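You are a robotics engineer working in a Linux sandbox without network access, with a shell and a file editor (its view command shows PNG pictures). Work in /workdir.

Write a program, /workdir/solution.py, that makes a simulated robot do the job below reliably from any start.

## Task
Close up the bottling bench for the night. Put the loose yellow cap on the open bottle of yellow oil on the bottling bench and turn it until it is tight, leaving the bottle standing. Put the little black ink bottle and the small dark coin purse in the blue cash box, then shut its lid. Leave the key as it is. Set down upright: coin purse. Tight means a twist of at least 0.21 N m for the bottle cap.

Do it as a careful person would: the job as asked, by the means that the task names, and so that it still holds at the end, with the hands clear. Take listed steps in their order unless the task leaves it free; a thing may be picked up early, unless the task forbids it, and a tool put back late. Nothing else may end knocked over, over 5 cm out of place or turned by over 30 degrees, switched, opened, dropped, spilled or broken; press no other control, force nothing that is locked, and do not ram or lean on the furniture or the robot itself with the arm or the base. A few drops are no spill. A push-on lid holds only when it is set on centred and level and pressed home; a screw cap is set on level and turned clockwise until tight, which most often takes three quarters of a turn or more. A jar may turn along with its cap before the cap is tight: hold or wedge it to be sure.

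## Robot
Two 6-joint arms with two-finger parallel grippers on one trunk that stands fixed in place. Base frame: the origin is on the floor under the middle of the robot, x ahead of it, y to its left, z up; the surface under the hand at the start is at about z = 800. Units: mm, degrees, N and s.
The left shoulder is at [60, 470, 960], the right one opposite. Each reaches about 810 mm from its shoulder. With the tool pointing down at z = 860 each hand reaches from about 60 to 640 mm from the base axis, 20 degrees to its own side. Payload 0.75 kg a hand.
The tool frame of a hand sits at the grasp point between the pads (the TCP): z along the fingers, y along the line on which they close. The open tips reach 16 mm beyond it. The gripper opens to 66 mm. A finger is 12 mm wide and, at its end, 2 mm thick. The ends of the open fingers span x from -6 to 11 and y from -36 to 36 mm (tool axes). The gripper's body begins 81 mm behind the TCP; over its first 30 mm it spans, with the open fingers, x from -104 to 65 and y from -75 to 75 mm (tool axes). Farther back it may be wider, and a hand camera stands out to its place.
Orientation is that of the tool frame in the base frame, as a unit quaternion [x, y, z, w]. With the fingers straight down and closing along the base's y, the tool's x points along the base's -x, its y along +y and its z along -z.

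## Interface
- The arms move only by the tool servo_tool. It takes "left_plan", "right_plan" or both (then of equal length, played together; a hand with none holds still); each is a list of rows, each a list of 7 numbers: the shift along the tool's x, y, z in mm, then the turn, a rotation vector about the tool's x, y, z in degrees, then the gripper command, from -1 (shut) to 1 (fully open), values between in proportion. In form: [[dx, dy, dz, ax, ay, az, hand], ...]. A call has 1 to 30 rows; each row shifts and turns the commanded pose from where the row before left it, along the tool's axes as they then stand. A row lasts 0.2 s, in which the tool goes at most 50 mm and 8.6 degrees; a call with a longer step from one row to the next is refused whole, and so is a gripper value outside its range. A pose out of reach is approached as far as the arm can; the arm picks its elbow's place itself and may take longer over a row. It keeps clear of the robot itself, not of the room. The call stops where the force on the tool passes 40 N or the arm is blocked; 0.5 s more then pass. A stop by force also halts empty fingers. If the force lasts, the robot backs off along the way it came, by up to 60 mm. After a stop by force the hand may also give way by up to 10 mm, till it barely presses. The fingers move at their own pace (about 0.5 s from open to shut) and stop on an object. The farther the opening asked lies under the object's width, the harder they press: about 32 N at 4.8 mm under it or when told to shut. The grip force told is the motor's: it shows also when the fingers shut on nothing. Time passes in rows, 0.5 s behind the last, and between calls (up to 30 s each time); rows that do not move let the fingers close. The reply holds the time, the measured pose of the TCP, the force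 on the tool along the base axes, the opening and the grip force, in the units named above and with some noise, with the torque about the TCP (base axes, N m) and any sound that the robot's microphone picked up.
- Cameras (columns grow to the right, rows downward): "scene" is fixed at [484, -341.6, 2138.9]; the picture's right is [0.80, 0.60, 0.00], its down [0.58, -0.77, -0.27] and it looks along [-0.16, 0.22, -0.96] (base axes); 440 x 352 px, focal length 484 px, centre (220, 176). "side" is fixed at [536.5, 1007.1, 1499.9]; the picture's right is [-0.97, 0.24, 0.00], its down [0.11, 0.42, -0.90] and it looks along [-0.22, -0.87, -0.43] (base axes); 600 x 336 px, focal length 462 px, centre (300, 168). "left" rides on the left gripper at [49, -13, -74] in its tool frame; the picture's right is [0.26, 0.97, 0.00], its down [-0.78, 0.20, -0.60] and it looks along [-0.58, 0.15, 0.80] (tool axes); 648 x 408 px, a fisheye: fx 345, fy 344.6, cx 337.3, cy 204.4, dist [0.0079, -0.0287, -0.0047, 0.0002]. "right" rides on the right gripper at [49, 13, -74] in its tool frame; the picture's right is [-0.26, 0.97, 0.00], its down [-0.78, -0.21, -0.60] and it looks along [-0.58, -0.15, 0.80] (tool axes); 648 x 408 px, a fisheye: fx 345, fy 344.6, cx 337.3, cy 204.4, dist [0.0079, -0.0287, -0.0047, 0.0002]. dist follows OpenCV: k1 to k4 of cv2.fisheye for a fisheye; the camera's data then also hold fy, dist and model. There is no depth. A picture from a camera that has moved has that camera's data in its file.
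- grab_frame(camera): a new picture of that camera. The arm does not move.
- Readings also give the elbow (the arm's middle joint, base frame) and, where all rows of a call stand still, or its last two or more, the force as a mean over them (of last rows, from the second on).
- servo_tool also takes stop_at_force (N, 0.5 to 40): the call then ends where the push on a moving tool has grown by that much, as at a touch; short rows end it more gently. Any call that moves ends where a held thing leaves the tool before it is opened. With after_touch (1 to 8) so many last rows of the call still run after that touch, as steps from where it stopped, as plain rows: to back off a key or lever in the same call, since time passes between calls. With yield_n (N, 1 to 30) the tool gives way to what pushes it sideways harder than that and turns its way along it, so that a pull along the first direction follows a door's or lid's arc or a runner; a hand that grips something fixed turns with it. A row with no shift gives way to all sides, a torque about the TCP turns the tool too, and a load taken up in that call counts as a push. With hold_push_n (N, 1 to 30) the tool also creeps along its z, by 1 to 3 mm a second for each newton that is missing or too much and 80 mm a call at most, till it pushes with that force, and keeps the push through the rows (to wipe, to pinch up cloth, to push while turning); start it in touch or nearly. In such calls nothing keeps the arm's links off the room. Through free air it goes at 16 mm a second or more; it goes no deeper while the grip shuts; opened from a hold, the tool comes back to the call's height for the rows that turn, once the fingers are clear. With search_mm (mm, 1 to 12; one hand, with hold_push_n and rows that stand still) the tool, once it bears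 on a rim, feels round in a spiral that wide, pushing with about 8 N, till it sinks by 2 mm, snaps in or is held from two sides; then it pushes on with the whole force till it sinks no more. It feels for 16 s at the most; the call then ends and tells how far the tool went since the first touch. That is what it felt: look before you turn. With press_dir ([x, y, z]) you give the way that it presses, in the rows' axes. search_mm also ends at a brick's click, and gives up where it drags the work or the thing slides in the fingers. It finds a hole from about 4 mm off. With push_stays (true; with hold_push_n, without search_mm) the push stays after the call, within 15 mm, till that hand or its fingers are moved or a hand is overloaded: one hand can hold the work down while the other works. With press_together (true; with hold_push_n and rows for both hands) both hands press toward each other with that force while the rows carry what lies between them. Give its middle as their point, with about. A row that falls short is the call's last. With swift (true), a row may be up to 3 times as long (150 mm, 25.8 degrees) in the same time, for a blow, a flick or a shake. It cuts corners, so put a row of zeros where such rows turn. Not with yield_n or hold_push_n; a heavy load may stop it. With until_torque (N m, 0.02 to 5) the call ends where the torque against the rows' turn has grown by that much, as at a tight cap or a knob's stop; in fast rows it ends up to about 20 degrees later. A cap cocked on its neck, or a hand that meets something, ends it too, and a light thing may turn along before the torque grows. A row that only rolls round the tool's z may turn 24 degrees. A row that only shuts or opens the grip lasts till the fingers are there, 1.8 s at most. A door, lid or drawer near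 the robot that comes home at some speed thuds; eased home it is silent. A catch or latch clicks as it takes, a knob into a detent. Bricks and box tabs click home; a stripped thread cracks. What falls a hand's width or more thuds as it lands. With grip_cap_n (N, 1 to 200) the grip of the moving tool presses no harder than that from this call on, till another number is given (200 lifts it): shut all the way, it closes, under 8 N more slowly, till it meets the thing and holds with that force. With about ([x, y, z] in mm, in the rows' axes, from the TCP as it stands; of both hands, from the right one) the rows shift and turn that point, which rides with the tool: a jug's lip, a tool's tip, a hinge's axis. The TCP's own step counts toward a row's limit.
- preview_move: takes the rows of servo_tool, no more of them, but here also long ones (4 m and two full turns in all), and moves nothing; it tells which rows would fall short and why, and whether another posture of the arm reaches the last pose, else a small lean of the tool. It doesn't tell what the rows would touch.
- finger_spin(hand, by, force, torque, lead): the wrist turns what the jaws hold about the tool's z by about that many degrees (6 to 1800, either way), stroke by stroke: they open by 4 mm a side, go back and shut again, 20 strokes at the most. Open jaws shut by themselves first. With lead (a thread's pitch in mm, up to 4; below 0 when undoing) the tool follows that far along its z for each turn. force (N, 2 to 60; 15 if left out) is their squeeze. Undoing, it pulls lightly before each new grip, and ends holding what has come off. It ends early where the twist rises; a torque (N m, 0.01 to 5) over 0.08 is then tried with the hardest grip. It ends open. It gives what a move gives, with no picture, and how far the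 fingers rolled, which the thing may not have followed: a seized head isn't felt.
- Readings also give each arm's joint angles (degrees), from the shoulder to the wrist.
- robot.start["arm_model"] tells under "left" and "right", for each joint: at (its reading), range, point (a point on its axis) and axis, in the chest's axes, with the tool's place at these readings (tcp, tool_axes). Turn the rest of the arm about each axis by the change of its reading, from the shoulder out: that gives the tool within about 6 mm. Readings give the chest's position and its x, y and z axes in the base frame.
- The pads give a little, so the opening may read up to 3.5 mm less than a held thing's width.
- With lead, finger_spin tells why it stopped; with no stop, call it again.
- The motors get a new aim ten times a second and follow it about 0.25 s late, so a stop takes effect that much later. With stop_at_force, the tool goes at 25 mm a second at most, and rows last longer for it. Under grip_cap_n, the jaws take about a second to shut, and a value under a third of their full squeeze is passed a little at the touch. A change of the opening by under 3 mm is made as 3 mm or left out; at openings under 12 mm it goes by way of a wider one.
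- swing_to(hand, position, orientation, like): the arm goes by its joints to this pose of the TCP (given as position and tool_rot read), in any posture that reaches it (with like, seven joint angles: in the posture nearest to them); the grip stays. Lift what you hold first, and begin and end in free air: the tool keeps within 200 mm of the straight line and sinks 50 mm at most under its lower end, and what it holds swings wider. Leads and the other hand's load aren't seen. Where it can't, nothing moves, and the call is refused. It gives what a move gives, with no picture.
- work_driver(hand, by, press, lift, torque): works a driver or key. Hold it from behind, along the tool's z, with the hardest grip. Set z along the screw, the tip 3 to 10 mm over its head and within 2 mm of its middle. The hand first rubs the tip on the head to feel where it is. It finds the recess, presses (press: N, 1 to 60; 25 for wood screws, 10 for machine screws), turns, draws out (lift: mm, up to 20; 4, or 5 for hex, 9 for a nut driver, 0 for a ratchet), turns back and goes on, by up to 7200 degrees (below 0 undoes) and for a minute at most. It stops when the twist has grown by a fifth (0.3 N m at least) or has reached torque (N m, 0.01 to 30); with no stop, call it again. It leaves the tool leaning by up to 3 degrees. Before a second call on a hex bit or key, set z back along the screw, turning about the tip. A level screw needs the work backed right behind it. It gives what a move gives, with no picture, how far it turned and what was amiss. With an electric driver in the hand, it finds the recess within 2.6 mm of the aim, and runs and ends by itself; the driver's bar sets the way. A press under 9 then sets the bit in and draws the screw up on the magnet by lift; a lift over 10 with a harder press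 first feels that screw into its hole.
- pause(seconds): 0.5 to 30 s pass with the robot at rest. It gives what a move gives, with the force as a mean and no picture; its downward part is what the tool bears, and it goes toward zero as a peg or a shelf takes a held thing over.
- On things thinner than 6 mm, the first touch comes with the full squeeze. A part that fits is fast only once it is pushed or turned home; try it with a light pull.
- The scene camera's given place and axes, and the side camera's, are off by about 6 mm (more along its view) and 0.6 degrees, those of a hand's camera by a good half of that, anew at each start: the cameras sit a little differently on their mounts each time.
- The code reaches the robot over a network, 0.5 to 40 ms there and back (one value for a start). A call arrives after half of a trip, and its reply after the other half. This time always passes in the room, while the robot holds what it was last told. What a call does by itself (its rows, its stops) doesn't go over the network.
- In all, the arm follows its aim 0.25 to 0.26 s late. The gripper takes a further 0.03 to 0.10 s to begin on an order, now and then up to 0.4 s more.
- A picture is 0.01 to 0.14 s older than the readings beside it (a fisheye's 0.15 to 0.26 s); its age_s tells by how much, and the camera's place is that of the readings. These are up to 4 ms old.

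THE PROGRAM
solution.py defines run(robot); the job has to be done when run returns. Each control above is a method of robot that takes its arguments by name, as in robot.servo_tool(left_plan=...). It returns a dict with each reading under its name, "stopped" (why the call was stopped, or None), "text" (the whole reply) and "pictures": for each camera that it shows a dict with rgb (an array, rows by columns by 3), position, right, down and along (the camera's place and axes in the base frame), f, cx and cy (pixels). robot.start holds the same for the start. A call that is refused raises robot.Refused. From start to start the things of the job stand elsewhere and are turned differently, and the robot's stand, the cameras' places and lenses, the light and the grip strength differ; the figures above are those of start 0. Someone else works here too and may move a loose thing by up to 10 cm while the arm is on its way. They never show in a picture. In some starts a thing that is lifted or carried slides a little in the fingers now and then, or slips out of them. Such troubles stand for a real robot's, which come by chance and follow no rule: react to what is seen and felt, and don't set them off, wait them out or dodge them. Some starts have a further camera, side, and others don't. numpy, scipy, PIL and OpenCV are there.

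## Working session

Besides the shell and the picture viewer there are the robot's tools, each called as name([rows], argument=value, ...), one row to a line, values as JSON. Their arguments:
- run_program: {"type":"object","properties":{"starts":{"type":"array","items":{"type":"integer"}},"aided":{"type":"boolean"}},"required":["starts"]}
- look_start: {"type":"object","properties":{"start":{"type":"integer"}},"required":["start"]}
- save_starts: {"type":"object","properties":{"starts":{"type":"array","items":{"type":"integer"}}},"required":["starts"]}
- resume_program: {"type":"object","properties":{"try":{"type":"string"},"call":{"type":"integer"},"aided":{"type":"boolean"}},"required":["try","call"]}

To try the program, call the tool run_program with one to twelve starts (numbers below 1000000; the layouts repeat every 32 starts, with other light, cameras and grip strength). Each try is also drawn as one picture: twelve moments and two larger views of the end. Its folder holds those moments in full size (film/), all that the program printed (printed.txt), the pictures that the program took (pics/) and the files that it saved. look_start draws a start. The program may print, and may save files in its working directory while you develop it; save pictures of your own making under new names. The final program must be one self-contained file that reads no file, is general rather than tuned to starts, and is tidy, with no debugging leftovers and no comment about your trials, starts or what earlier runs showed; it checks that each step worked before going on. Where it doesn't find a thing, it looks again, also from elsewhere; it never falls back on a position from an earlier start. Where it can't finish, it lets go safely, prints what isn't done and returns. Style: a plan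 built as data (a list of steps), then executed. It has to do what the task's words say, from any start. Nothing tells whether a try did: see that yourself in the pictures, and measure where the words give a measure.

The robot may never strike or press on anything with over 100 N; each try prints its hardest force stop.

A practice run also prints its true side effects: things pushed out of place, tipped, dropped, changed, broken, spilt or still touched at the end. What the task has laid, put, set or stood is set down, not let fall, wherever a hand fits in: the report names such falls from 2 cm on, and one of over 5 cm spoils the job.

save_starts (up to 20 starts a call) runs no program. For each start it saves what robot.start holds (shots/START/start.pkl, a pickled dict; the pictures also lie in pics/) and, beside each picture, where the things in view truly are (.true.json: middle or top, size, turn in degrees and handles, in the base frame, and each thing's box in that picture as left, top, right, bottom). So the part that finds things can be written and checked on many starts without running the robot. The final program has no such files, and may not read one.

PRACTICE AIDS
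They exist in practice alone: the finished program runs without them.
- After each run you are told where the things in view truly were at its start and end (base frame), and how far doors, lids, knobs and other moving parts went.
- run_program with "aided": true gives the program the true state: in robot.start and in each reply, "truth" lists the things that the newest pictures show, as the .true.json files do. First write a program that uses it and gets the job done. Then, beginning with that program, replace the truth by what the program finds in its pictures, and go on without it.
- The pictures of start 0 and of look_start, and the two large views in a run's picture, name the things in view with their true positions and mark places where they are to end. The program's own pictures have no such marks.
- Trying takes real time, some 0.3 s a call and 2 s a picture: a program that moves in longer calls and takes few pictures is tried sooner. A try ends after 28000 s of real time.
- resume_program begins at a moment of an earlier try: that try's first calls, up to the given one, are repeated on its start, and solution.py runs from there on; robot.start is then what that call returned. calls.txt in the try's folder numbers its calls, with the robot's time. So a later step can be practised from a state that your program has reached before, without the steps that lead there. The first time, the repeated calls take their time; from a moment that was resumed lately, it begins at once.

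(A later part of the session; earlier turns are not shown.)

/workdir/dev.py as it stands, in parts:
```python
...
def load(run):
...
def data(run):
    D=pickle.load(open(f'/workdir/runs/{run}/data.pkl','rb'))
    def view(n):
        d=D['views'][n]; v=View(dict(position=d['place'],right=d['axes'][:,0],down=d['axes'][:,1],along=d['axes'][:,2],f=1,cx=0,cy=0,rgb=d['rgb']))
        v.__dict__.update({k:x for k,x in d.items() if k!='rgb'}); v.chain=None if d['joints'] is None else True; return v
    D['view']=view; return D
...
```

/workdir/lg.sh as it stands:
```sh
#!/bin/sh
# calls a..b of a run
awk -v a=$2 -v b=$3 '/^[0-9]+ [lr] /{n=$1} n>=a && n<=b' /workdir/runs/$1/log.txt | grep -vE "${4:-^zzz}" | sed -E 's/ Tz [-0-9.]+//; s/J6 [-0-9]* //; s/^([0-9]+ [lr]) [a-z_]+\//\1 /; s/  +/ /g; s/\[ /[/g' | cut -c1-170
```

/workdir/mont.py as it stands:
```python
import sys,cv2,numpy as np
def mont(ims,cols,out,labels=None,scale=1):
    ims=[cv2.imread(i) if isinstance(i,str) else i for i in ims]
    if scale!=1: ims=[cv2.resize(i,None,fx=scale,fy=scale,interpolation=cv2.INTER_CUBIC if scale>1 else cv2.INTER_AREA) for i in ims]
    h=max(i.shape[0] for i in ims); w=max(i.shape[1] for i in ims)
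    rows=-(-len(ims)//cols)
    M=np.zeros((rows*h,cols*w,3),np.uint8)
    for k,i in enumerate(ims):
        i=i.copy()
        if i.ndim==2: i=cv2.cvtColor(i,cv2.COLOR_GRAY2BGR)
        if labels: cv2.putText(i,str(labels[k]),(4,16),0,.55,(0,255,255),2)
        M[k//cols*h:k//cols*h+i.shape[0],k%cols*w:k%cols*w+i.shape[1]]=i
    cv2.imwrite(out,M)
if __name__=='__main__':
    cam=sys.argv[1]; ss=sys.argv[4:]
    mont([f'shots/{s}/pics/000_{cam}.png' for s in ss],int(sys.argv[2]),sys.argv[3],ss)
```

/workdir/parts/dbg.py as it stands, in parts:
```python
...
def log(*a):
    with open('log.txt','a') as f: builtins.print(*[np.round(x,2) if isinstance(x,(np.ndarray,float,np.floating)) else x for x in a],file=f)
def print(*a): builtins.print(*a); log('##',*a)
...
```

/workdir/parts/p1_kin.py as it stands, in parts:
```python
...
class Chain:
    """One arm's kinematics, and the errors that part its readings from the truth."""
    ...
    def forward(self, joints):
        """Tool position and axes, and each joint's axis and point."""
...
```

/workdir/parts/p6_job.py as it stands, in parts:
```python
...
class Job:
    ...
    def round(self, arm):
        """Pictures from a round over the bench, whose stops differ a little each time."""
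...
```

```bash
cd /workdir && ./lg.sh 025_start48 40 57 | tail -24; ./lg.sh 025_start61 160 190 | grep -vE 'glide.* 10[5-9][0-9]\.? ?[0-9]?\] lag'; sed -n 1,175p parts/p4_outline.py
```

```text
40 r grip [259.6 -498.5 1162.7] lag [3 -3 -2] F [8 0 5] w 45.0 
41 r sweep [429.6 -349.2 861.8] lag [2 1 6] F [2 -1 5] w 45.0 
 fit 17 confirm/refine bottle cap [428.2 -346. 800. ] d [0.7 -1. 0. ] yaw 0 tilt 0.0 state 0.0 sup 1.0
 refine bottle cap [428.15 -345.98 800. ] 0.0 0.85
43 r glide [429.4 -348. 853.7] lag [3 2 5] F [3 0 6] w 45.0 
44 r glide [428.7 -349.4 847.9] lag [2 3 5] F [4 0 6] w 45.0 
45 r glide [429.9 -350.8 841.4] lag [2 3 5] F [4 1 6] w 45.0 
46 r glide [429.6 -351.2 835.2] lag [2 3 5] F [1 -1 6] w 45.0 
47 r glide [430.9 -351.4 829.1] lag [3 3 5] F [3 -1 6] w 45.0 
48 r glide [430.2 -351.7 822.4] lag [3 3 5] F [3 2 6] w 45.0 
49 r glide [430.2 -352. 819.5] lag [3 3 5] F [5 1 5] w 45.0 
50 r glide [431.1 -352.2 817.5] lag [3 3 6] F [10 -3 14] w 45.4 
 fit 18 confirm/refine bottle cap [429.2 -347.9 800. ] d [1.7 -2.9 0. ] yaw 0 tilt 0.0 state 0.0 sup 1.0
 refine bottle cap [429.19 -347.91 800. ] 0.0 0.84
52 r settle [431.1 -352.2 817.6] lag [2 5 7] F [-6 0 11] w 45.3 
53 r settle [430.9 -352.2 817.7] lag [1 6 8] F [-7 1 13] w 45.1 
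54 r settle [431.1 -352.2 817.7] lag [1 8 9] F [-14 2 12] w 45.0 
55 r settle [431.2 -352.3 817.6] lag [0 10 10] F [-17 3 14] w 44.8 
56 r settle [431.2 -352.3 817.6] lag [0 11 12] F [-9 4 18] w 44.8 
57 r settle [431.2 -352.3 817.6] lag [0 13 13] F [-6 5 21] w 44.8 
160 r lower [519.4 -262.4 1034.4] lag [2 0 -11] F [15 6 7] w 29.8 oil[516 -255 912 -29 0] cap[516 -255 1025 74 1]
161 r lower [518.8 -262.6 1033.5] lag [3 1 -16] F [15 5 4] w 29.6 oil[515 -255 912 -29 1] cap[516 -255 1024 74 1]
162 r lower [517.8 -262.8 1033.3] lag [3 1 -17] F [22 7 9] w 29.6 oil[514 -255 912 -28 0] cap[515 -256 1024 74 0]
163 r lower [517.4 -262.9 1033.2] lag [2 1 -16] F [22 8 9] w 29.6 cap[514 -256 1024 74 0]
164 r lower [517.5 -262.3 1033.1] lag [1 2 -10] F [18 6 13] w 29.6 cap[514 -255 1024 74 1]
165 r lower [517.2 -262.2 1033. ] lag [0 2 -3] F [-7 -2 3] w 29.6 cap[514 -255 1024 75 1]
166 r lower [517.5 -262. 1032.9] lag [-1 3 3] F [-3 -1 8] w 29.6 
167 r lower [517.6 -262.3 1032.9] lag [-2 4 12] F [-15 -4 9] w 29.6 cap[514 -255 1024 75 0]
168 r lower [516.1 -263.5 1037.9] lag [1 0 -12] F [-15 -5 -8] w 29.6 oil[511 -256 912 -28 1] cap[513 -256 1028 75 0]
 fit 30 seat_cap/measure_load bottle cap [515.6 -259.5 1021.3] d [0.1 -0.3 0.3] yaw 155 tilt 0.6 state 0.0 sup 1.0
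 fit 30 seat_cap/measure_load bottle cap [515.6 -259.5 1021.3] d [0.1 -0.3 0.3] yaw 155 tilt 0.6 state 0.0 sup 1.0
 held [2.07 0.52 9.78] [12.53 -0.16 -55.91]
170 r glide [516.8 -263.3 1043.9] lag [1 0 -9] F [-18 -5 -10] w 29.6 oil[509 -257 912 -28 0] cap[514 -256 1034 75 0]
171 r glide [515.4 -263.6 1046.2] lag [0 0 -5] F [-21 -6 -9] w 29.6 cap[513 -257 1037 75 0]
172 r glide [516.4 -262.6 1049. ] lag [-1 1 -5] F [-22 -7 -9] w 29.6 cap[514 -256 1040 75 1]
173 r glide [516. -262.5 1047.9] lag [3 3 -20] F [24 8 8] w 29.6 cap[513 -255 1039 75 2]
180 r glide [509.3 -267.6 1047.7] lag [3 0 -16] F [18 6 4] w 29.6 cap[509 -259 1039 77 20]
181 r glide [510.6 -267.4 1045.5] lag [3 -1 -13] F [16 4 7] w 29.6 cap[510 -259 1037 77 20]
182 r glide [509.2 -267.1 1045.1] lag [3 -1 -8] F [14 3 9] w 29.6 cap[509 -259 1037 77 21]
183 r settle [508.1 -267.4 1044.8] lag [1 -2 1] F [-3 -1 2] w 29.6 cap[508 -259 1036 77 20]
184 r settle [508. -267. 1044.5] lag [-1 -2 5] F [-13 -4 4] w 29.6 oil[509 -256 912 -28 0] cap[508 -258 1036 77 20]
185 r settle [509.7 -265.7 1042.8] lag [-1 -1 7] F [-5 -2 3] w 29.6 oil[510 -256 912 -28 1] cap[509 -257 1034 77 20]
186 r settle [511.2 -265.6 1035.5] lag [1 0 2] F [10 3 12] w 29.6 oil[511 -256 912 -28 1] cap[511 -257 1027 77 20]
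187 r settle [508.5 -267.1 1035.3] lag [2 1 -15] F [18 4 5] w 29.6 oil[509 -257 912 -28 0] cap[508 -259 1026 77 19]
188 r settle [508.1 -266.4 1037.6] lag [1 1 -19] F [9 4 -3] w 29.6 cap[508 -258 1029 77 19]
189 r settle [509. -266.7 1040.7] lag [1 1 -19] F [8 2 -2] w 29.6 oil[510 -256 912 -28 1] cap[509 -258 1032 77 20]
190 r glide [511.3 -266.8 1046. ] lag [-2 -1 -4] F [-14 -3 -6] w 29.6 cap[511 -259 1037 77 21]
# ---------------------------------------------------------------- things

def rings(*circles, count=40):
    """Points on level circles, each given as (radius, height)."""
    angles = np.linspace(0, 2 * np.pi, count, endpoint=False)
    return np.vstack([np.column_stack([r * np.cos(angles), r * np.sin(angles), np.full(count, z)]) for r, z in circles])


def rounded_box(low, high, radius):
    """Points on the corners of a box with rounded edges."""
    spokes = lattice([0, 1], [0, 1], [0, 1])[1:]
    middle, half = (np.array(high) + low) / 2, (np.array(high) - low) / 2
    corner = half - radius + radius * spokes / norm(spokes)[:, None]
    return np.vstack([middle + corner * signs for signs in lattice([-1, 1], [-1, 1], [-1, 1])])


def block(low, high, radius=0.0):
    """A solid to keep clear of, a box with its upright edges rounded: rows of middle, axes, half sizes and radius."""
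    return np.vstack([(np.array(high) + low) / 2, np.eye(3), (np.array(high) - low) / 2, [radius, radius, 0]])


def column(radius, low, high):
    return block([-radius, -radius, low], [radius, radius, high], radius)


def posed(solids, pose):
    solids = np.array(solids)
    solids[:, 0], solids[:, 1:4] = pose.outward(solids[:, 0]), pose.axes @ solids[:, 1:4]
    return list(solids)


def distances(points, solids):
    """Distance of each point from the nearest solid; negative inside."""
    solids = np.asarray(solids)
    beyond = abs((points - solids[:, :1]) @ solids[:, 1:4]) - solids[:, 4:5] + solids[:, 5:]

    def joined(first, second):
        return np.hypot(np.maximum(first, 0), np.maximum(second, 0)) + np.minimum(np.maximum(first, second), 0)

    return joined(joined(beyond[..., 0], beyond[..., 1]) - solids[:, 5:, 0], beyond[..., 2]).min(0)


class Thing:
    """A thing's shape about the middle of its foot, and its pose.

    Subclasses give the convex parts that show its colour and the solids to keep clear of.
    """

    name = colour = None
    period = 0          # turn about the vertical after which it looks the same; 0 if it is round
    state = 0.0         # a measure that changes its shape, where it has one
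    falls = ()          # turns by which it can come to lie after a fall
    grip_span = 0.0     # how far along its x from the middle it may be gripped
    pivoting = 1.0      # how far it is taken to turn between the pads; large only where its outline shows that

    def __init__(self, pose=standing(0, 0, 0)):
        self.pose = pose

    def at(self, pose=None, state=None):
        other = copy.copy(self)
        other.pose, other.state = pose or self.pose, self.state if state is None else state
        return other

    def varied(self, values, frame=np.eye(3)):
        """A copy shifted and turned about its middle, along a frame's axes, and with its state changed."""
        return self.at(self.pose.turned(frame @ values[3:6], self.middle()).shifted(frame @ values[:3]), self.state + values[6])

    def rested(self, height=BENCH_Z):
        return self.at(self.pose.shifted(UP * (height - np.vstack([self.pose.place, *self.parts()])[:, 2].min())))

    def lies(self):
        """Whether it is on its side."""
        return abs(tilt(self.pose.axes) - 90) < 45

    def middle(self):
        return self.pose.outward(self.shape()[0].mean(0))

    def parts(self):
        return [self.pose.outward(part) for part in self.shape()]

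    def core(self, share):
        """Points inside, this share of the way from each part's middle to its surface."""
        return np.vstack([part.mean(0) + share * (part[::5] - part.mean(0)) for part in self.parts()])

    def solids(self):
        return posed(self.bulk(), self.pose)


class Cap(Thing):
    name, colour, width, grip_heights, pivoting = "bottle cap", "yellow", 31.0, (8.5, 8.5), 6.0
    falls = ([180, 0, 0], [90, 0, 0])
    SHAPE = [rings((15.5, 0.5), (15.6, 14.5))]

    def shape(self):
        return self.SHAPE

    def bulk(self):
        return [column(15.5, 0, 15)]


class Ink(Thing):
    name, colour, width, grip_heights = "ink bottle", "dark", 26.5, (19, 25)
    falls = ([90, 0, 0],)
    SHAPE = [rings((12.5, 0), (13, 26)), rings((8.7, 24), (8.7, 51))]

    def shape(self):
        return self.SHAPE

    def bulk(self):
        return [column(13.5, 0, 36), column(9, 36, 51)]


class Purse(Thing):
    name, colour, width, grip_heights, grip_span, period = "coin purse", "dark", 26.0, (30, 46), 18, 180
    falls = ([90, 0, 0],)
    SHAPE = [rounded_box([-34.4, -12.5, 0], [34.4, 12.5, 56.5], 9.5)]

    def shape(self):
        return self.SHAPE

    def bulk(self):
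        return [block([-35, -13, 0], [35, 13, 65], 5)]


class Bottle(Thing):
    """The oil is what shows; the state is its depth."""

    name, colour, width, grip_heights, state = "oil bottle", "oil", 29.0, (210, 210), 150.0
    HEIGHT = 224.0

    def seated_cap(self):
        return Cap(self.pose.shifted(UP * (self.HEIGHT - 9)))

    def holds(self, thing):
        return norm(thing.middle() - self.seated_cap().middle()) < 15

    def shape(self):
        return [rings((28, 4), (28, self.state))]

    def bulk(self):
        return [column(31, 0, 185), column(22, 185, 200), column(15, 200, self.HEIGHT)]


class CappedBottle(Cap):
    """Another clear bottle, which shows only by its cap."""

    name, falls = "capped bottle", ()
    SHAPE = [Cap.SHAPE[0] + UP * 212.5]

    def bulk(self):
        return Bottle().bulk() + [column(16, 212, 228)]


class CashBox(Thing):
    """x runs along the hinge and y from the lock to the hinge; the state is the lid's angle."""

    name, colour, period, state = "cash box", "blue", 360, 80.0
    FLOOR, WIDE_OPEN = 4.0, 105.0
    BODY, LID = rounded_box([-125, -82, 0], [125, 82, 55], 1), rounded_box([-125, -170, 0], [125, -2, 29], 5)

    def hinge(self):
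        """The lid's frame in that of the box."""
        return Pose(np.array([0.0, 86.0, 55.0]), rot([-self.state, 0, 0]))

    def holds(self, thing):
        return (abs(self.pose.inward(thing.middle())) < [122, 81, 55]).all()

    def shape(self):
        return [self.BODY, self.hinge().outward(self.LID)]

    def bulk(self):
        def walls(front, back, height):
            return ([block([-125, y, 0], [125, y + 3, height]) for y in (front, back - 3)]
                    + [block([x, front, 0], [x + 3, back, height]) for x in (-125, 122)])
```

```bash
cd /workdir && grep -nE 'neck|STEP|##' runs/025_start61/log.txt | head -14 | cut -c1-100; cat > nk.sh <<'EOF'
#!/bin/sh
# k-th seating of a run
awk -v k=$2 '/  neck/{n++} n==k{print} /STEP tighten|##/{if(n==k)exit}' /workdir/runs/$1/log.txt | grep -vE 'glide.* 10[5-9][0-9]\.? ?[0-9]? ?\] lag|  fit|opt' | sed -E 's/ Tz [-0-9.]+//; s/J6 [-0-9]* //; s/^([0-9]+ [lr]) [a-z_]+\//\1 /; s/  +/ /g; s/\[ /[/g; s/ w [0-9.]+//' | cut -c1-130 | head -${3:-40}
EOF
chmod +x nk.sh; ./nk.sh 025_start61 2 70
```

```text
2:STEP survey 
35:STEP fetch_bottle 
102:STEP seat_cap 
131:134 r sight_neck/settle [ 490.5 -246.  1090.7] lag [  4   3 -21] J6 -147 F [ 5  4 -2] Tz -0.06 w
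132:  neck 27 [ 517.56 -258.52 1020.  ] d [0.1 0.7 0. ] 7.87 cam [  1.3   -0.25 142.5 ]
207:## Trying to set the cap on: stopped in row 3 (right hand): the force on the tool passed its lim
243:STEP fetch_bottle 
245:STEP seat_cap 
248:  neck 48 [ 510.9  -259.23 1020.  ] d [ 1.6 -1.1  0. ] 7.05 cam [ -1.58   0.9  143.24]
386:STEP tighten_cap 
391:## Trying to tighten the cap: the cap is not seen where it was set.
428:STEP seat_cap 
460:## Trying to tighten the cap: something holds the right hand back.
493:STEP seat_cap 
 neck 48 [510.9 -259.23 1020. ] d [1.6 -1.1 0. ] 7.05 cam [-1.58 0.9 143.24]
 held [1.56 -0.03 10.08] [11.99 -0.01 -56.03]
251 r sweep [500. -266.4 1085.3] lag [2 0 -9] F [16 6 6] cap[502 -258 1077 45 20]
 held [1.88 -0.15 9.87] [11.76 0.02 -56.08]
262 r glide [500.4 -266.6 1049.5] lag [-1 -1 6] F [0 0 5] cap[502 -259 1041 45 20]
263 r glide [501.6 -266.6 1046.7] lag [0 -1 6] F [2 -1 5] cap[504 -259 1038 45 20]
264 r glide [501.1 -267. 1043.5] lag [0 -1 6] F [2 1 6] cap[503 -259 1035 45 20]
265 r glide [500.8 -266.9 1040.2] lag [-1 -1 6] F [3 1 6] cap[503 -259 1032 45 20]
266 r glide [502.5 -266.1 1037. ] lag [-3 -1 1] F [-12 -4 -2] cap[504 -258 1029 45 20]
267 r glide [507.9 -263.5 1039.7] lag [-2 -1 1] F [-9 -2 -3] oil[511 -256 912 -28 1] cap[510 -256 1032 45 20]
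268 r glide [508.9 -264.1 1039.5] lag [-2 -1 1] F [-15 -5 -6] cap[510 -257 1031 45 16]
269 r glide [509.3 -263.8 1038.6] lag [-2 -2 1] F [-15 -6 -6] oil[510 -256 912 -28 0] cap[510 -256 1030 44 12]
270 r glide [510. -262.4 1038.6] lag [-2 -2 1] F [-15 -7 -7] cap[510 -255 1029 44 8]
271 r glide [511.1 -262.8 1038.7] lag [-1 -2 2] F [-18 -6 -6] cap[511 -256 1029 44 4]
272 r glide [512.3 -261.8 1037.8] lag [-1 -2 2] F [-17 -7 -8] cap[512 -255 1028 44 0]
273 r lower [510.3 -262.5 1033.6] lag [2 0 -7] F [10 3 2] oil[508 -256 912 -28 0] cap[509 -256 1024 44 0]
274 r lower [509.9 -262.4 1033.5] lag [3 0 -10] F [19 6 5] 
275 r lower [509.1 -262.8 1033.6] lag [2 1 -10] F [12 4 4] cap[508 -256 1024 44 0]
276 r lower [509.3 -262.7 1033.6] lag [2 1 -8] F [19 6 8] 
277 r lower [508.9 -262.7 1033.5] lag [1 1 -5] F [17 5 10] cap[508 -256 1024 44 1]
278 r lower [508.9 -262.5 1033.5] lag [-1 2 7] F [6 3 11] cap[508 -256 1024 44 0]
279 r lower [509. -262.4 1033.4] lag [-2 2 16] F [-15 -4 6] 
280 r lower [508.1 -263.9 1038. ] lag [0 -2 -2] F [-13 -6 -8] oil[505 -260 913 -28 1] cap[507 -257 1028 44 1]
 held [1.91 0.05 10.47] [13.39 0.19 -55.71]
282 r glide [509.1 -263.5 1043.8] lag [1 -1 -1] F [-15 -6 -8] oil[502 -262 912 -28 0] cap[508 -257 1034 44 1]
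283 r glide [507.1 -263.7 1045.6] lag [0 -1 -2] F [-13 -6 -8] oil[503 -262 912 -28 0] cap[506 -257 1036 44 1]
285 r glide [508.5 -263.3 1047.2] lag [3 1 -11] F [21 7 7] cap[508 -256 1038 44 2]
292 r glide [500.9 -268. 1048.7] lag [2 1 -6] F [13 4 4] cap[503 -260 1041 45 21]
293 r glide [500.6 -268.8 1045. ] lag [1 -1 -2] F [10 3 6] cap[502 -261 1037 45 21]
294 r glide [501.4 -267.5 1045. ] lag [1 -1 5] F [2 1 4] oil[503 -261 912 -28 0] cap[503 -260 1037 45 21]
295 r settle [500.9 -267.5 1044.8] lag [2 -1 10] F [4 0 11] cap[503 -260 1037 46 21]
296 r settle [501. -267.9 1044.8] lag [2 -1 14] F [1 -1 11] oil[503 -262 912 -28 0] cap[503 -260 1037 45 21]
297 r settle [501. -267.6 1044.5] lag [3 -1 18] F [2 -2 12] oil[502 -262 912 -28 0]
298 r settle [500.9 -267.6 1044.5] lag [3 -2 22] F [-3 -2 12] oil[503 -262 912 -28 0]
299 r settle [500.1 -267. 1044.6] lag [3 -1 26] F [-7 -4 13] oil[502 -261 912 -28 0] cap[502 -259 1037 46 21]
300 r settle [500.4 -267.7 1044.4] lag [3 -1 30] F [-8 -4 14] cap[502 -260 1036 45 21]
301 r settle [500.5 -267.7 1044.4] lag [3 -1 33] F [0 -2 24] cap[502 -260 1037 45 21]
302 r settle [500.8 -267.6 1044.3] lag [3 -1 37] F [5 -1 26] 
303 r settle [500.9 -267.6 1044.2] lag [4 -1 41] F [1 -2 28] cap[503 -260 1036 45 21]
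304 r settle [500.6 -266.9 1043.7] lag [4 -1 43] F [-8 -3 23] cap[502 -259 1036 44 18]
305 r settle [500.3 -266.9 1043.4] lag [4 0 46] F [-9 -4 24] 
306 r glide [502.8 -266. 1043.3] lag [2 -1 45] F [-18 -8 21] oil[503 -261 912 -28 0] cap[504 -258 1036 44 18]
307 r glide [504.9 -263.7 1043.7] lag [1 0 49] F [-19 -9 24] oil[504 -260 912 -28 1] cap[506 -256 1036 44 17]
308 r settle [507.1 -262.5 1044. ] lag [2 3 52] F [-12 -5 30] oil[505 -259 913 -28 2] cap[508 -254 1037 44 18]
309 r settle [507.1 -263.2 1043.7] lag [3 4 55] F [-16 -6 29] oil[505 -259 912 -28 2] cap[508 -255 1036 44 18]
310 r settle [507.4 -263.7 1043.1] lag [4 5 57] F [-8 -2 30] cap[508 -256 1036 44 17]
311 r settle [505. -262.1 1018.6] lag [3 8 35] F [7 6 27] oil[503 -262 912 -31 1] cap[503 -255 1027 37 41]
312 r settle [503.5 -266.7 1019.2] lag [-1 6 -1] F [5 5 4] oil[502 -265 913 -32 2] cap[501 -259 1027 36 42]
313 r settle [505.3 -269.6 1025.6] lag [-2 1 -16] F [2 1 -6] oil[504 -266 913 -33 2] cap[503 -262 1033 36 41]
314 r settle [508. -266.5 1040.7] lag [0 -1 -16] F [1 -1 -6] oil[506 -264 912 -33 1] cap[505 -259 1048 35 40]
315 r settle [507. -264.7 1041.5] lag [1 0 -14] F [0 0 -8] oil[506 -263 912 -33 0] cap[505 -257 1049 36 39]
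316 r glide [507.9 -264.9 1043.6] lag [-2 -2 2] F [-14 -5 -5] oil[505 -263 912 -33 0] cap[505 -258 1051 36 41]
317 r glide [508.8 -264.3 1043.2] lag [-1 -2 5] F [-14 -6 -5] cap[507 -257 1051 36 43]
318 r glide [509.6 -263.5 1042.8] lag [-1 -2 8] F [-12 -6 -2] cap[508 -256 1050 37 45]
319 r glide [510.6 -262.9 1041.9] lag [0 -1 10] F [-13 -6 0] cap[510 -255 1049 38 47]
320 r glide [510.1 -262.6 1041.4] lag [0 -1 13] F [-11 -5 3] oil[504 -263 912 -33 0] cap[510 -254 1049 38 49]
321 r glide [510.8 -262.2 1040.8] lag [-1 -1 16] F [-12 -6 4] cap[511 -254 1048 39 52]
322 r lower [510.6 -262.2 1040.4] lag [2 1 16] F [16 5 19] cap[510 -254 1048 39 52]
323 r lower [510.8 -262.1 1040.4] lag [-1 -1 15] F [-13 -5 3] cap[511 -254 1048 39 52]
 held [7.12 0.24 -5.45] [14.7 0.06 -55.38]
325 r glide [510.8 -262. 1040.6] lag [0 0 11] F [-14 -6 0] cap[511 -253 1048 39 52]
326 r glide [509.2 -263.4 1044.8] lag [-1 -1 2] F [-12 -5 -3] oil[505 -263 912 -33 0] cap[510 -255 1052 39 53]
328 r glide [511.3 -261.9 1045.2] lag [2 1 -11] F [19 6 5] cap[511 -253 1052 39 50]
329 r glide [509.1 -262.7 1047.5] lag [2 1 -10] F [17 6 4] cap[508 -255 1055 38 47]
330 r glide [508. -263.6 1043.9] lag [2 1 -10] F [18 6 5] cap[507 -256 1051 37 45]
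331 r glide [506.6 -264.2 1041.6] lag [1 2 -10] F [18 6 4] cap[505 -257 1049 37 43]
332 r glide [505.7 -264.6 1040. ] lag [1 3 -9] F [16 7 5] cap[504 -257 1048 37 40]
333 r glide [505.3 -267. 1037.4] lag [1 2 -9] F [14 6 4] oil[506 -263 912 -33 0] cap[503 -260 1045 36 38]
334 r glide [505.1 -267.1 1035.5] lag [1 2 -7] F [15 6 4] cap[502 -260 1043 37 38]
335 r glide [506. -267.4 1032.2] lag [1 1 -4] F [14 4 5] oil[506 -263 912 -33 1] cap[503 -261 1040 36 38]
```

```bash
cd /workdir && cp -r parts old/parts_025 && cat dev.py | head -50 && ls runs | tail -32 | tr '\n' ' '
```

```text
import os,pickle,time,sys,glob
os.environ.setdefault('OMP_NUM_THREADS','1'); os.environ.setdefault('OPENBLAS_NUM_THREADS','1')
for _p in sorted(glob.glob('/workdir/parts/p[0-9]_*.py')): exec(compile(open(_p).read(),_p,'exec'))
from mont import mont
np.set_printoptions(suppress=True,linewidth=200,precision=2)
def mkview(l,chains):
    v=View(l['pic']); v.tag=l['tag']; v.truth=l.get('truth')
    if l['cam'] in chains:
        s=l['cam']; r=l['r']; c=chains[s]; p=np.array(r[s+'_position'],float); R=Rotation.from_quat(r[s+'_tool_rot']).as_matrix()
        v.ride_on(c,Pose(p,R),r[s+'_grip_width'])
    return v
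def tr(T,n):
    x=[t for t in T if t['name']==n and 'centre' in t and not(n=='bottle cap' and t['centre'][1]>300)]; return x[0] if x else None
def load(run):
    D=pickle.load(open(run+'/data.pkl','rb')); chains={s:Chain(D['start'],s) for s in('right','left')}
    V=[mkview(l,chains) for l in D['log']]; T=sum([l['truth'] or [] for l in D['log']],[])
    if not os.path.exists(run+'/cal2.pkl'):
        M=BenchMap(V[0],list(chains.values()))
        for c in chains.values():
            W=[v for v in V if v.chain is c and v.tag=='cal']; t=time.process_time()
            if W: ok=M.calibrate(W); print(run,ok,M.agreement(M.links),c.error[:11],round(time.process_time()-t,1))
        pickle.dump(([(v.place,v.axes) for v in V],[c.error for c in chains.values()]),open(run+'/cal2.pkl','wb'))
    P,E=pickle.load(open(run+'/cal2.pkl','rb'))
    for c,e in zip(chains.values(),E): c.error=e
    for v,p in zip(V,P):
        if v.chain: v.follow_hand()
        v.place,v.axes=p
    return T,V,chains
RUNS=sorted(glob.glob('/workdir/runs/014_*'),key=lambda s:int(s.split('start')[1]))
def draw(v,things,scale=1,mask=None):
    im=np.uint8(v.rgb[...,::-1]).copy()
    if mask: im[colour_mask(v,mask)&(v.free>0)]//=2; im[...,2][colour_mask(v,mask)&(v.free>0)]+=120
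    im=cv2.resize(im,None,fx=scale,fy=scale,interpolation=cv2.INTER_CUBIC)
    for t in things:
        for p in t.parts(): cv2.polylines(im,[np.int32(((v.polygon(p)+.5)*scale-.5)*16)],True,(0,255,0),1,cv2.LINE_AA,4)
    return im
def truthing(T,K): t=tr(T,K.name); return K(standing(*t['centre'][:2],yaw=t['yaw']))
class _Un(pickle.Unpickler):
    def persistent_load(self,n): return None if n=='robot' else globals()[n]
def state(run,n):
    j=_Un(open(f'/workdir/runs/{run}/state{n}.pkl','rb')).load()
    for v in j.map.views: v.texture,v.covered=[np.float32(x) if x.dtype!=np.uint8 else np.float32(cv2.imdecode(x,0))/127-1 for x in(v.texture,v.covered)]
    return j
def data(run):
    D=pickle.load(open(f'/workdir/runs/{run}/data.pkl','rb'))
    def view(n):
        d=D['views'][n]; v=View(dict(position=d['place'],right=d['axes'][:,0],down=d['axes'][:,1],along=d['axes'][:,2],f=1,cx=0,cy=0,rgb=d['rgb']))
        v.__dict__.update({k:x for k,x in d.items() if k!='rgb'}); v.chain=None if d['joints'] is None else True; return v
    D['view']=view; return D
def crop(v,parts,size=240,scale=2,col=(0,255,0),centre=None):
014_start2 014_start23 014_start29 014_start30 014_start5 014_start6 014_start8 015_start14 016_start14 017_start0 017_start14 018_start0 018_start14 019_start14 020_start0 020_start5 021_start0 022_start30 022_start5 022_start6 022_start7 023_start36 023_start37 023_start40 023_start48 023_start61 023_start7 024_start48 025_start37 025_start48 025_start61 025_start7 
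```

```bash
cd /workdir && cat > t30.py <<'EOF'
from dev import *
import collections
for run in [d.split('/')[-1] for d in sorted(glob.glob('runs/02[235]_*'))]:
    try: D=pickle.load(open(f'runs/{run}/data.pkl','rb'))
    except Exception as e: continue
    ch={s:Chain(D['start'],s) for s in('right','left')}; R=collections.defaultdict(list)
    for side,where,aim,j,held,F,T in D['joints']:
        c=ch[side]; p,_,ax,pts=c.forward(j); lever=np.cross(ax[2],p-pts[2])
        b=(lever@F+ax[2]@T*1000)/lever[2]
        w=where.split('/')[-1]
        if w in('glide','sweep','move_to','settle','lower') and held!='oil bottle': R[w if w!='move_to' else 'sweep'].append((b,F[2]))
        elif held=='oil bottle': R['oil'].append((b,F[2]))
    print(run,*[f"{w} {np.round(np.percentile(np.array(v)[:,0],[1,10,90,97,100])).astype(int)}" for w,v in sorted(R.items())], 'Fz sweep',np.round(np.percentile(np.array(R['sweep'])[:,1],[1,99])))
    del D
EOF
python3 t30.py
```

```text
022_start30 glide [-20 -14  17  19  23] lower [-24 -14  23  26  29] settle [-17 -17  12  16  18] sweep [-27 -21  16  18  24] Fz sweep [-14.  11.]
022_start5 glide [-24 -19  17  19  24] lower [-23 -21  30  31  31] settle [-4 -1 21 22 23] sweep [-23 -21  19  22  25] Fz sweep [-15.  11.]
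022_start6 glide [-20 -15  15  26  39] lower [-23 -13  23  32  35] settle [-16 -15  -2   0   1] sweep [-25 -21  18  19  20] Fz sweep [-16.  12.]
022_start7 glide [-22 -18  15  23  26] lower [-22 -14  23  27  32] oil [-26 -18  22  27  30] settle [-20 -17   6  16  20] sweep [-21 -17  17  21  26] Fz sweep [-13.  11.]
023_start36 glide [-25 -17  19  22  24] lower [-21 -10  19  27  29] settle [-10  -2  17  17  17] sweep [-25 -22  20  23  24] Fz sweep [-14.  12.]
023_start40 glide [-18 -13  12  15  20] lower [-25 -14  23  31  40] settle [-14 -11   8  11  12] sweep [-26 -20  16  18  28] Fz sweep [-17.  11.]
023_start48 glide [-19 -12  13  18  20] lower [-18   0  30  39  45] settle [-14 -11  15  18  19] sweep [-20 -17  15  17  19] Fz sweep [-13.  10.]
023_start61 glide [-21 -15  19  22  23] lower [-15  -3  21  25  30] oil [-24 -17  18  22  26] settle [-20 -18  18  20  20] sweep [-28 -19  20  22  24] Fz sweep [-13.  11.]
023_start7 glide [-22 -19  20  22  23] lower [-20 -16  18  25  32] oil [-24 -16  18  21  23] settle [-21 -19  15  20  22] sweep [-23 -18  17  19  20] Fz sweep [-13.  10.]
025_start37 glide [-25 -21  24  25  42] lower [-9  2 23 24 24] oil [-26 -23  17  19  25] settle [-21 -18  15  16  17] sweep [-25 -21  17  19  19] Fz sweep [-15.  12.]
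025_start48 glide [-15 -13  16  18  32] lower [-12   2  18  21  22] settle [-19 -17  10  13  14] sweep [-20 -18  16  17  17] Fz sweep [-13.  10.]
025_start61 glide [-19 -14  14  17  19] lower [-15  -7  22  26  27] oil [-17 -11  16  22  25] settle [-9 -5 31 34 38] sweep [-22 -18  16  18  20] Fz sweep [-15.  11.]
025_start7 glide [-23 -21  21  22  23] lower [-18 -13  24  26  30] oil [-26 -22  18  21  23] settle [-20 -16  20  22  24] sweep [-20 -17  16  19  23] Fz sweep [-13.  10.]
```

```bash
cd /workdir && sed -i 's/lever=np.cross(ax\[2\],p-pts\[2\])/lever=np.cross(ax[1],pts[4]-pts[1])/; s/b=(lever@F+ax\[2\]@T\*1000)/b=(lever@F)/' t30.py && python3 t30.py
```

```text
022_start30 glide [-11 -10   5   6   7] lower [-7 -3 13 19 33] settle [-9 -7  4  5  5] sweep [-15 -13   6   6  10] Fz sweep [-14.  11.]
022_start5 glide [-10  -9   5   6   6] lower [-4  1 13 16 19] settle [-8 -8 -4 -3 -3] sweep [-14 -11   5   7  10] Fz sweep [-15.  11.]
022_start6 glide [-10  -9   5   6  33] lower [-4  1 11 14 18] settle [1 1 3 4 4] sweep [-14 -11   6   8   9] Fz sweep [-16.  12.]
022_start7 glide [-11  -9   5   6   8] lower [-7 -7  9 18 25] oil [-13 -12   3   7  11] settle [-7 -7  4  4  4] sweep [-14 -11   5   7   8] Fz sweep [-13.  11.]
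023_start36 glide [-11  -9   5   6  12] lower [-3 -2 12 21 27] settle [-9 -8 16 16 16] sweep [-14 -11   5   6   7] Fz sweep [-14.  12.]
023_start40 glide [-11 -10   5   6   7] lower [-7 -5 20 28 39] settle [-8 -8  4  5  6] sweep [-13 -11   6   6   8] Fz sweep [-17.  11.]
023_start48 glide [-11 -10   6   6   7] lower [-7 -2 17 27 32] settle [ 2  3  9 10 10] sweep [-13 -12   6   7   8] Fz sweep [-13.  10.]
023_start61 glide [-10  -8   5   5  11] lower [-8 -7 12 15 19] oil [-13 -13   1   5   8] settle [-7 -7  4  4  4] sweep [-12  -9   5   6   6] Fz sweep [-13.  11.]
023_start7 glide [-12  -9   5   6  10] lower [-6  1  8 12 15] oil [-13 -12   0   5   7] settle [-8 -7  4  4  8] sweep [-14 -11   5   8   9] Fz sweep [-13.  10.]
025_start37 glide [-9 -8  4  6 26] lower [-7 -6  5  8  9] oil [-14 -13   1   3   7] settle [-7 -6  4  5  5] sweep [-14 -11   5   8   9] Fz sweep [-15.  12.]
025_start48 glide [-9 -7  6  8 13] lower [-6 -6  5  9 11] settle [ 0  3 28 31 32] sweep [-14 -12   6   7   9] Fz sweep [-13.  10.]
025_start61 glide [-10  -7   7  13  37] lower [-6 -4 11 15 17] oil [-12 -12   2   8  13] settle [-8 -7 34 39 42] sweep [-12 -10   5   6   8] Fz sweep [-15.  11.]
025_start7 glide [-10  -8   5  10  25] lower [-7 -5 12 15 16] oil [-13 -12   5   7   8] settle [-7 -5 11 28 31] sweep [-13 -11   5   7   7] Fz sweep [-13.  10.]
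```

```bash
cd /workdir && sed -i 's/b=(lever@F)\/lever\[2\]/b=(lever@F)\/lever[2]-2300*c.softness(j)[1][1]\/abs(lever[2])/' t30.py && python3 t30.py | cut -c1-150; grep -c . runs/025_start7/log.txt; grep -E 'stopped|STEP|  neck' runs/025_start7/log.txt | sed -E 's/lag.*stopped in//' | cut -c1-70
```

```text
022_start30 glide [-18 -16  -1   0   0] lower [-13  -9   8  14  27] settle [-15 -14  -1  -1  -1] sweep [-24 -22  -1   0   1] Fz sweep [-14.  11.]
022_start5 glide [-15 -14   0   0   1] lower [-9 -4  8 11 14] settle [-14 -13  -9  -8  -8] sweep [-24 -19  -1   0   2] Fz sweep [-15.  11.]
022_start6 glide [-15 -14   0   1  28] lower [-9 -5  6  8 12] settle [-5 -5 -3 -3 -3] sweep [-23 -20  -1   0   5] Fz sweep [-16.  12.]
022_start7 glide [-17 -14  -1   0   0] lower [-12 -12   4  13  20] oil [-18 -17  -2   2   5] settle [-13 -12  -2  -2  -2] sweep [-22 -19  -1   0   1] 
023_start36 glide [-18 -15  -1   0   5] lower [-9 -8  7 15 21] settle [-15 -13   9   9   9] sweep [-24 -18  -1   0   0] Fz sweep [-14.  12.]
023_start40 glide [-19 -16  -1   0   1] lower [-13 -10  13  22  33] settle [-15 -14  -2  -1  -1] sweep [-22 -20  -1   0   0] Fz sweep [-17.  11.]
023_start48 glide [-17 -16   0   0   1] lower [-13  -7  12  22  27] settle [-3 -3  3  4  4] sweep [-22 -20  -1   0   1] Fz sweep [-13.  10.]
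023_start61 glide [-16 -14  -1   0   5] lower [-13 -12   6  10  13] oil [-19 -18  -4   0   3] settle [-12 -12  -2  -1  -1] sweep [-21 -18  -2  -1   0]
023_start7 glide [-17 -15  -1   0   4] lower [-12  -5   3   7  10] oil [-18 -18  -5  -1   1] settle [-14 -12  -1  -1   2] sweep [-23 -20  -1   0   1] 
025_start37 glide [-15 -14  -1   0  20] lower [-13 -12  -1   2   3] oil [-20 -18  -4  -3   1] settle [-12 -12  -2  -1  -1] sweep [-23 -20  -1   0   0]
025_start48 glide [-15 -13  -1   1   7] lower [-12 -12  -1   3   4] settle [-6 -3 23 25 26] sweep [-23 -20  -1   0   0] Fz sweep [-13.  10.]
025_start61 glide [-17 -13   1   7  31] lower [-11  -9   5  10  12] oil [-18 -18  -3   2   7] settle [-14 -12  27  33  36] sweep [-21 -18  -2  -1   0]
025_start7 glide [-16 -14  -1   5  20] lower [-12 -11   6   9  11] oil [-18 -17   0   2   3] settle [-12 -10   5  23  26] sweep [-22 -19  -1  -1   1] 
534
STEP survey 
STEP fetch_bottle 
STEP seat_cap 
  neck 19 [ 499.7  -216.47 1020.  ] d [0.1 1.4 0. ] 6.35 cam [  1.85  
123 r follow/follow [ 504.8 -216.6 1042.7]  row 9 (right hand): the fo
123 r settle/follow [ 504.8 -216.6 1042.7]  row 9 (right hand): the fo
123 r seat_cap/settle [ 504.8 -216.6 1042.7]  row 9 (right hand): the 
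## Trying to set the cap on: stopped in row 9 (right hand): the force 
STEP fetch_bottle 
STEP seat_cap 
  neck 53 [ 490.31 -212.3  1020.  ] d [0.5 1.4 0. ] 6.7 cam [ -0.41  -
STEP tighten_cap 
STEP return_bottle 
```

```bash
cd /workdir && ./nk.sh 025_start7 1 60 | cut -c1-110; grep -E 'opt' runs/025_start7/log.txt | cut -c1-120
```

```text
 neck 19 [499.7 -216.47 1020. ] d [0.1 1.4 0. ] 6.35 cam [1.85 -2.55 142.56]
 held [2.16 -0.46 10.45] [-0.68 0.23 -57.3 ]
65 r sweep [493.2 -223.1 1086.1] lag [4 0 -12] F [18 10 8] cap[493 -222 1075 -20 20]
 held [2.16 -0.28 11.18] [0.44 0.19 -57.3 ]
76 r glide [492.5 -221.8 1049.2] lag [2 2 -8] F [15 9 5] cap[492 -221 1038 -19 20]
77 r glide [492.5 -222.1 1046.7] lag [2 2 -8] F [14 9 6] cap[492 -221 1035 -19 20]
78 r glide [492.3 -222.1 1046.1] lag [1 2 -5] F [6 5 1] cap[491 -221 1034 -19 20]
79 r glide [494. -221.8 1046.8] lag [-3 -1 2] F [-16 -8 -7] cap[493 -221 1035 -19 20]
80 r glide [497.7 -219.8 1042.1] lag [-3 -1 1] F [-16 -8 -6] cap[497 -219 1031 -19 20]
81 r glide [500. -218.6 1042. ] lag [-2 -1 1] F [-17 -9 -8] oil[500 -218 912 98 0] cap[499 -218 1030 -18 16]
82 r glide [500.8 -218.8 1040.8] lag [-1 -1 1] F [-18 -10 -8] oil[499 -218 912 98 0] cap[499 -218 1029 -18 12]
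83 r glide [501.7 -217.9 1040.9] lag [-1 -2 2] F [-19 -10 -10] cap[499 -218 1029 -18 8]
84 r glide [502.3 -216.6 1041. ] lag [-1 -1 3] F [-21 -12 -10] cap[499 -217 1029 -17 4]
85 r glide [503.9 -216.3 1037.6] lag [0 -1 1] F [-18 -11 -7] cap[500 -217 1026 -17 0]
86 r lower [502.7 -216.7 1035. ] lag [3 0 -12] F [27 15 9] oil[499 -217 912 98 0] cap[499 -217 1024 -18 1]
87 r lower [501.7 -217. 1035.1] lag [3 0 -11] F [25 14 10] oil[498 -217 912 98 0] cap[498 -217 1024 -18 0]
88 r lower [501.5 -217. 1035.1] lag [2 0 -9] F [24 13 11] 
89 r lower [501.3 -217.2 1035.2] lag [2 0 -6] F [23 13 13] 
90 r lower [501.4 -217.3 1035.1] lag [1 -1 5] F [5 2 9] cap[498 -217 1024 -18 1]
91 r lower [501.5 -217.4 1035.1] lag [0 -1 14] F [-11 -6 4] 
92 r lower [501.8 -216.6 1043.3] lag [2 0 -4] F [-16 -8 -11] oil[497 -213 913 98 2] cap[498 -217 1032 -18 0]
 held [2.27 -0.22 10.4 ] [-0.14 0.22 -57.3 ]
94 r glide [500.9 -217.2 1048.2] lag [1 0 -3] F [-17 -10 -10] oil[496 -210 912 98 0] cap[497 -217 1037 -18 0]
103 r glide [492.8 -221.1 1049.6] lag [2 1 -11] F [17 10 6] cap[492 -220 1038 -20 20]
104 r glide [493.1 -222.8 1045.2] lag [2 1 -12] F [17 10 5] cap[492 -222 1034 -20 20]
105 r glide [493.4 -223. 1045. ] lag [2 0 -9] F [11 8 3] 
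106 r glide [493.8 -221.6 1047.7] lag [-2 -2 1] F [-13 -8 -6] cap[493 -220 1036 -20 21]
107 r glide [498.4 -219.5 1046.8] lag [-2 -3 5] F [-14 -10 -4] oil[497 -209 912 98 1] cap[498 -218 1035 -20 21
108 r settle [499.6 -218.1 1046.7] lag [-1 -2 9] F [-11 -7 1] oil[497 -208 912 98 1] cap[499 -217 1036 -20 21]
109 r settle [500.1 -217.6 1046.9] lag [1 0 14] F [0 0 10] oil[498 -208 913 98 1] cap[499 -216 1036 -20 21]
110 r settle [499.6 -217.8 1045.1] lag [2 1 16] F [9 6 17] oil[499 -208 913 98 2] cap[499 -216 1034 -20 21]
111 r settle [497.6 -217.9 1044.2] lag [1 2 17] F [1 1 12] oil[500 -208 913 98 2] cap[497 -216 1033 -20 20]
112 r settle [497.9 -217.8 1042.7] lag [0 4 17] F [10 6 18] oil[500 -209 913 98 2] cap[497 -216 1031 -20 20]
113 r glide [498.4 -217.9 1043. ] lag [-2 3 16] F [-14 -7 3] cap[497 -217 1032 -19 17]
114 r glide [499.8 -217.3 1043.3] lag [-2 3 17] F [-12 -4 6] oil[500 -210 913 98 2] cap[498 -217 1032 -19 14]
115 r glide [500. -216.9 1043.3] lag [-2 3 20] F [-15 -8 7] cap[498 -216 1032 -19 11]
116 r glide [500.6 -216.9 1043.6] lag [-3 3 23] F [-18 -8 8] cap[498 -216 1032 -18 7]
117 r glide [502.2 -216.2 1043.6] lag [-3 3 27] F [-20 -9 10] cap[499 -216 1032 -18 4]
118 r glide [502.7 -215.5 1043.2] lag [-4 3 31] F [-21 -11 12] cap[499 -216 1032 -18 2]
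119 r settle [502.9 -215.8 1043.1] lag [-4 4 36] F [-23 -11 13] 
120 r settle [504.6 -215.6 1043.3] lag [-3 5 40] F [-10 -4 25] cap[501 -216 1032 -18 2]
123 r follow [504.8 -216.6 1042.7] lag [0 0 0] F [13 8 8] oil[496 -210 912 98 0] cap[502 -217 1032 -19 3] stop
123 r follow [504.8 -216.6 1042.7] lag [0 0 0] F [13 8 8] stopped in row 9 (right hand): the force on the tool
123 r settle [504.8 -216.6 1042.7] lag [0 0 0] F [13 8 8] stopped in row 9 (right hand): the force on the tool
## Trying to set the cap on: stopped in row 9 (right hand): the force on the tool passed its limit at 40 N (th
  opt take the bottle cap [-117.03   -0.39    0.      8.5   -23.32] [33. 21. 23. 23.]
  opt look into the bottle [-103.06] [22.]
  opt put the bottle cap down [72.88] [33. 20.]
  opt put the bottle cap down [ 399.86 -399.12   -2.71] [88. 75. 67.]
  opt take the oil bottle [  11.92    5.64    0.    210.    484.72 -217.07   -0.1 ] [37. 19. 26. 72. 24. 27. 27. 21.]
  opt put the oil bottle down [ 487.65 -216.19   -0.06] [34. 18. 26. 73. 23. 27.]
  opt take the bottle cap [-53.63  -0.     0.     8.5  180.73] [34. 22. 68. 74.]
  opt look into the bottle [-93.2] [21.]
  opt put the bottle cap down [121.88] [34. 22.]
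```

```bash
cd /workdir && grep -E '/follow' runs/025_start7/log.txt | cut -c1-110; grep -cE '/follow' runs/02[235]*/log.txt
```

```text
123 r follow/follow [ 504.8 -216.6 1042.7] lag [0 0 0] J6 46 F [13  8  8] Tz 0.02 w 29.5 oil[496 -210 912 98 0
123 r settle/follow [ 504.8 -216.6 1042.7] lag [0 0 0] J6 46 F [13  8  8] Tz 0.02 w 29.5  stopped in row 9 (ri
434 r twist/follow [ 486.9 -215.3 1029.3] lag [ 1 -2 33] J6 -61 F [-16 -10  14] Tz 0.14 w 29.5 oil[485 -217 91
441 r twist/follow [ 486.5 -215.2 1029.2] lag [ 2  0 40] J6 -37 F [-6 -4 22] Tz 0.24 w 29.5 oil[484 -217 912 8
445 r follow/follow [ 485.3 -216.4 1028.9] lag [ 1  0 40] J6 -30 F [-9 -4 22] Tz 0.15 w 29.3 oil[483 -217 912 
445 r twist/follow [ 485.3 -216.4 1028.9] lag [ 1  0 40] J6 -30 F [-9 -4 22] Tz 0.15 w 29.3 
450 r follow/follow [ 485.3 -218.3 1028.2] lag [ 2  0 40] J6 -21 F [-6 -6 23] Tz 0.2 w 29.3 oil[483 -219 912 6
450 r twist/follow [ 485.3 -218.3 1028.2] lag [ 2  0 40] J6 -21 F [-6 -6 23] Tz 0.2 w 29.3 
490 r follow/follow [ 485.6 -216.5 1029.9] lag [ 1  2 39] J6 -125 F [-10  -6  20] Tz 0.19 w 29.5 oil[485 -217 
490 r twist/follow [ 485.6 -216.5 1029.9] lag [ 1  2 39] J6 -125 F [-10  -6  20] Tz 0.19 w 29.5 
496 r follow/follow [ 485.6 -218.5 1028.8] lag [ 1  0 41] J6 -114 F [-10  -6  22] Tz 0.34 w 29.5 oil[484 -220 
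496 r twist/follow [ 485.6 -218.5 1028.8] lag [ 1  0 41] J6 -114 F [-10  -6  22] Tz 0.34 w 29.5 
499 r follow/follow [ 485.1 -218.1 1028.3] lag [ 2  1 40] J6 -110 F [-4 -3 27] Tz 0.27 w 29.5 oil[484 -219 912
499 r twist/follow [ 485.1 -218.1 1028.3] lag [ 2  1 40] J6 -110 F [-4 -3 27] Tz 0.27 w 29.5 
502 r follow/follow [ 485.1 -217.9 1027.8] lag [ 1  2 38] J6 -107 F [ 2  1 27] Tz 0.25 w 29.5 oil[484 -219 912
502 r twist/follow [ 485.1 -217.9 1027.8] lag [ 1  2 38] J6 -107 F [ 2  1 27] Tz 0.25 w 29.5 
runs/022_start30/log.txt:0
runs/022_start5/log.txt:0
runs/022_start6/log.txt:0
runs/022_start7/log.txt:0
runs/023_start36/log.txt:0
runs/023_start37/log.txt:0
runs/023_start40/log.txt:0
runs/023_start48/log.txt:0
runs/023_start61/log.txt:0
runs/023_start7/log.txt:4
runs/025_start37/log.txt:1
runs/025_start48/log.txt:0
runs/025_start61/log.txt:0
runs/025_start7/log.txt:16
```

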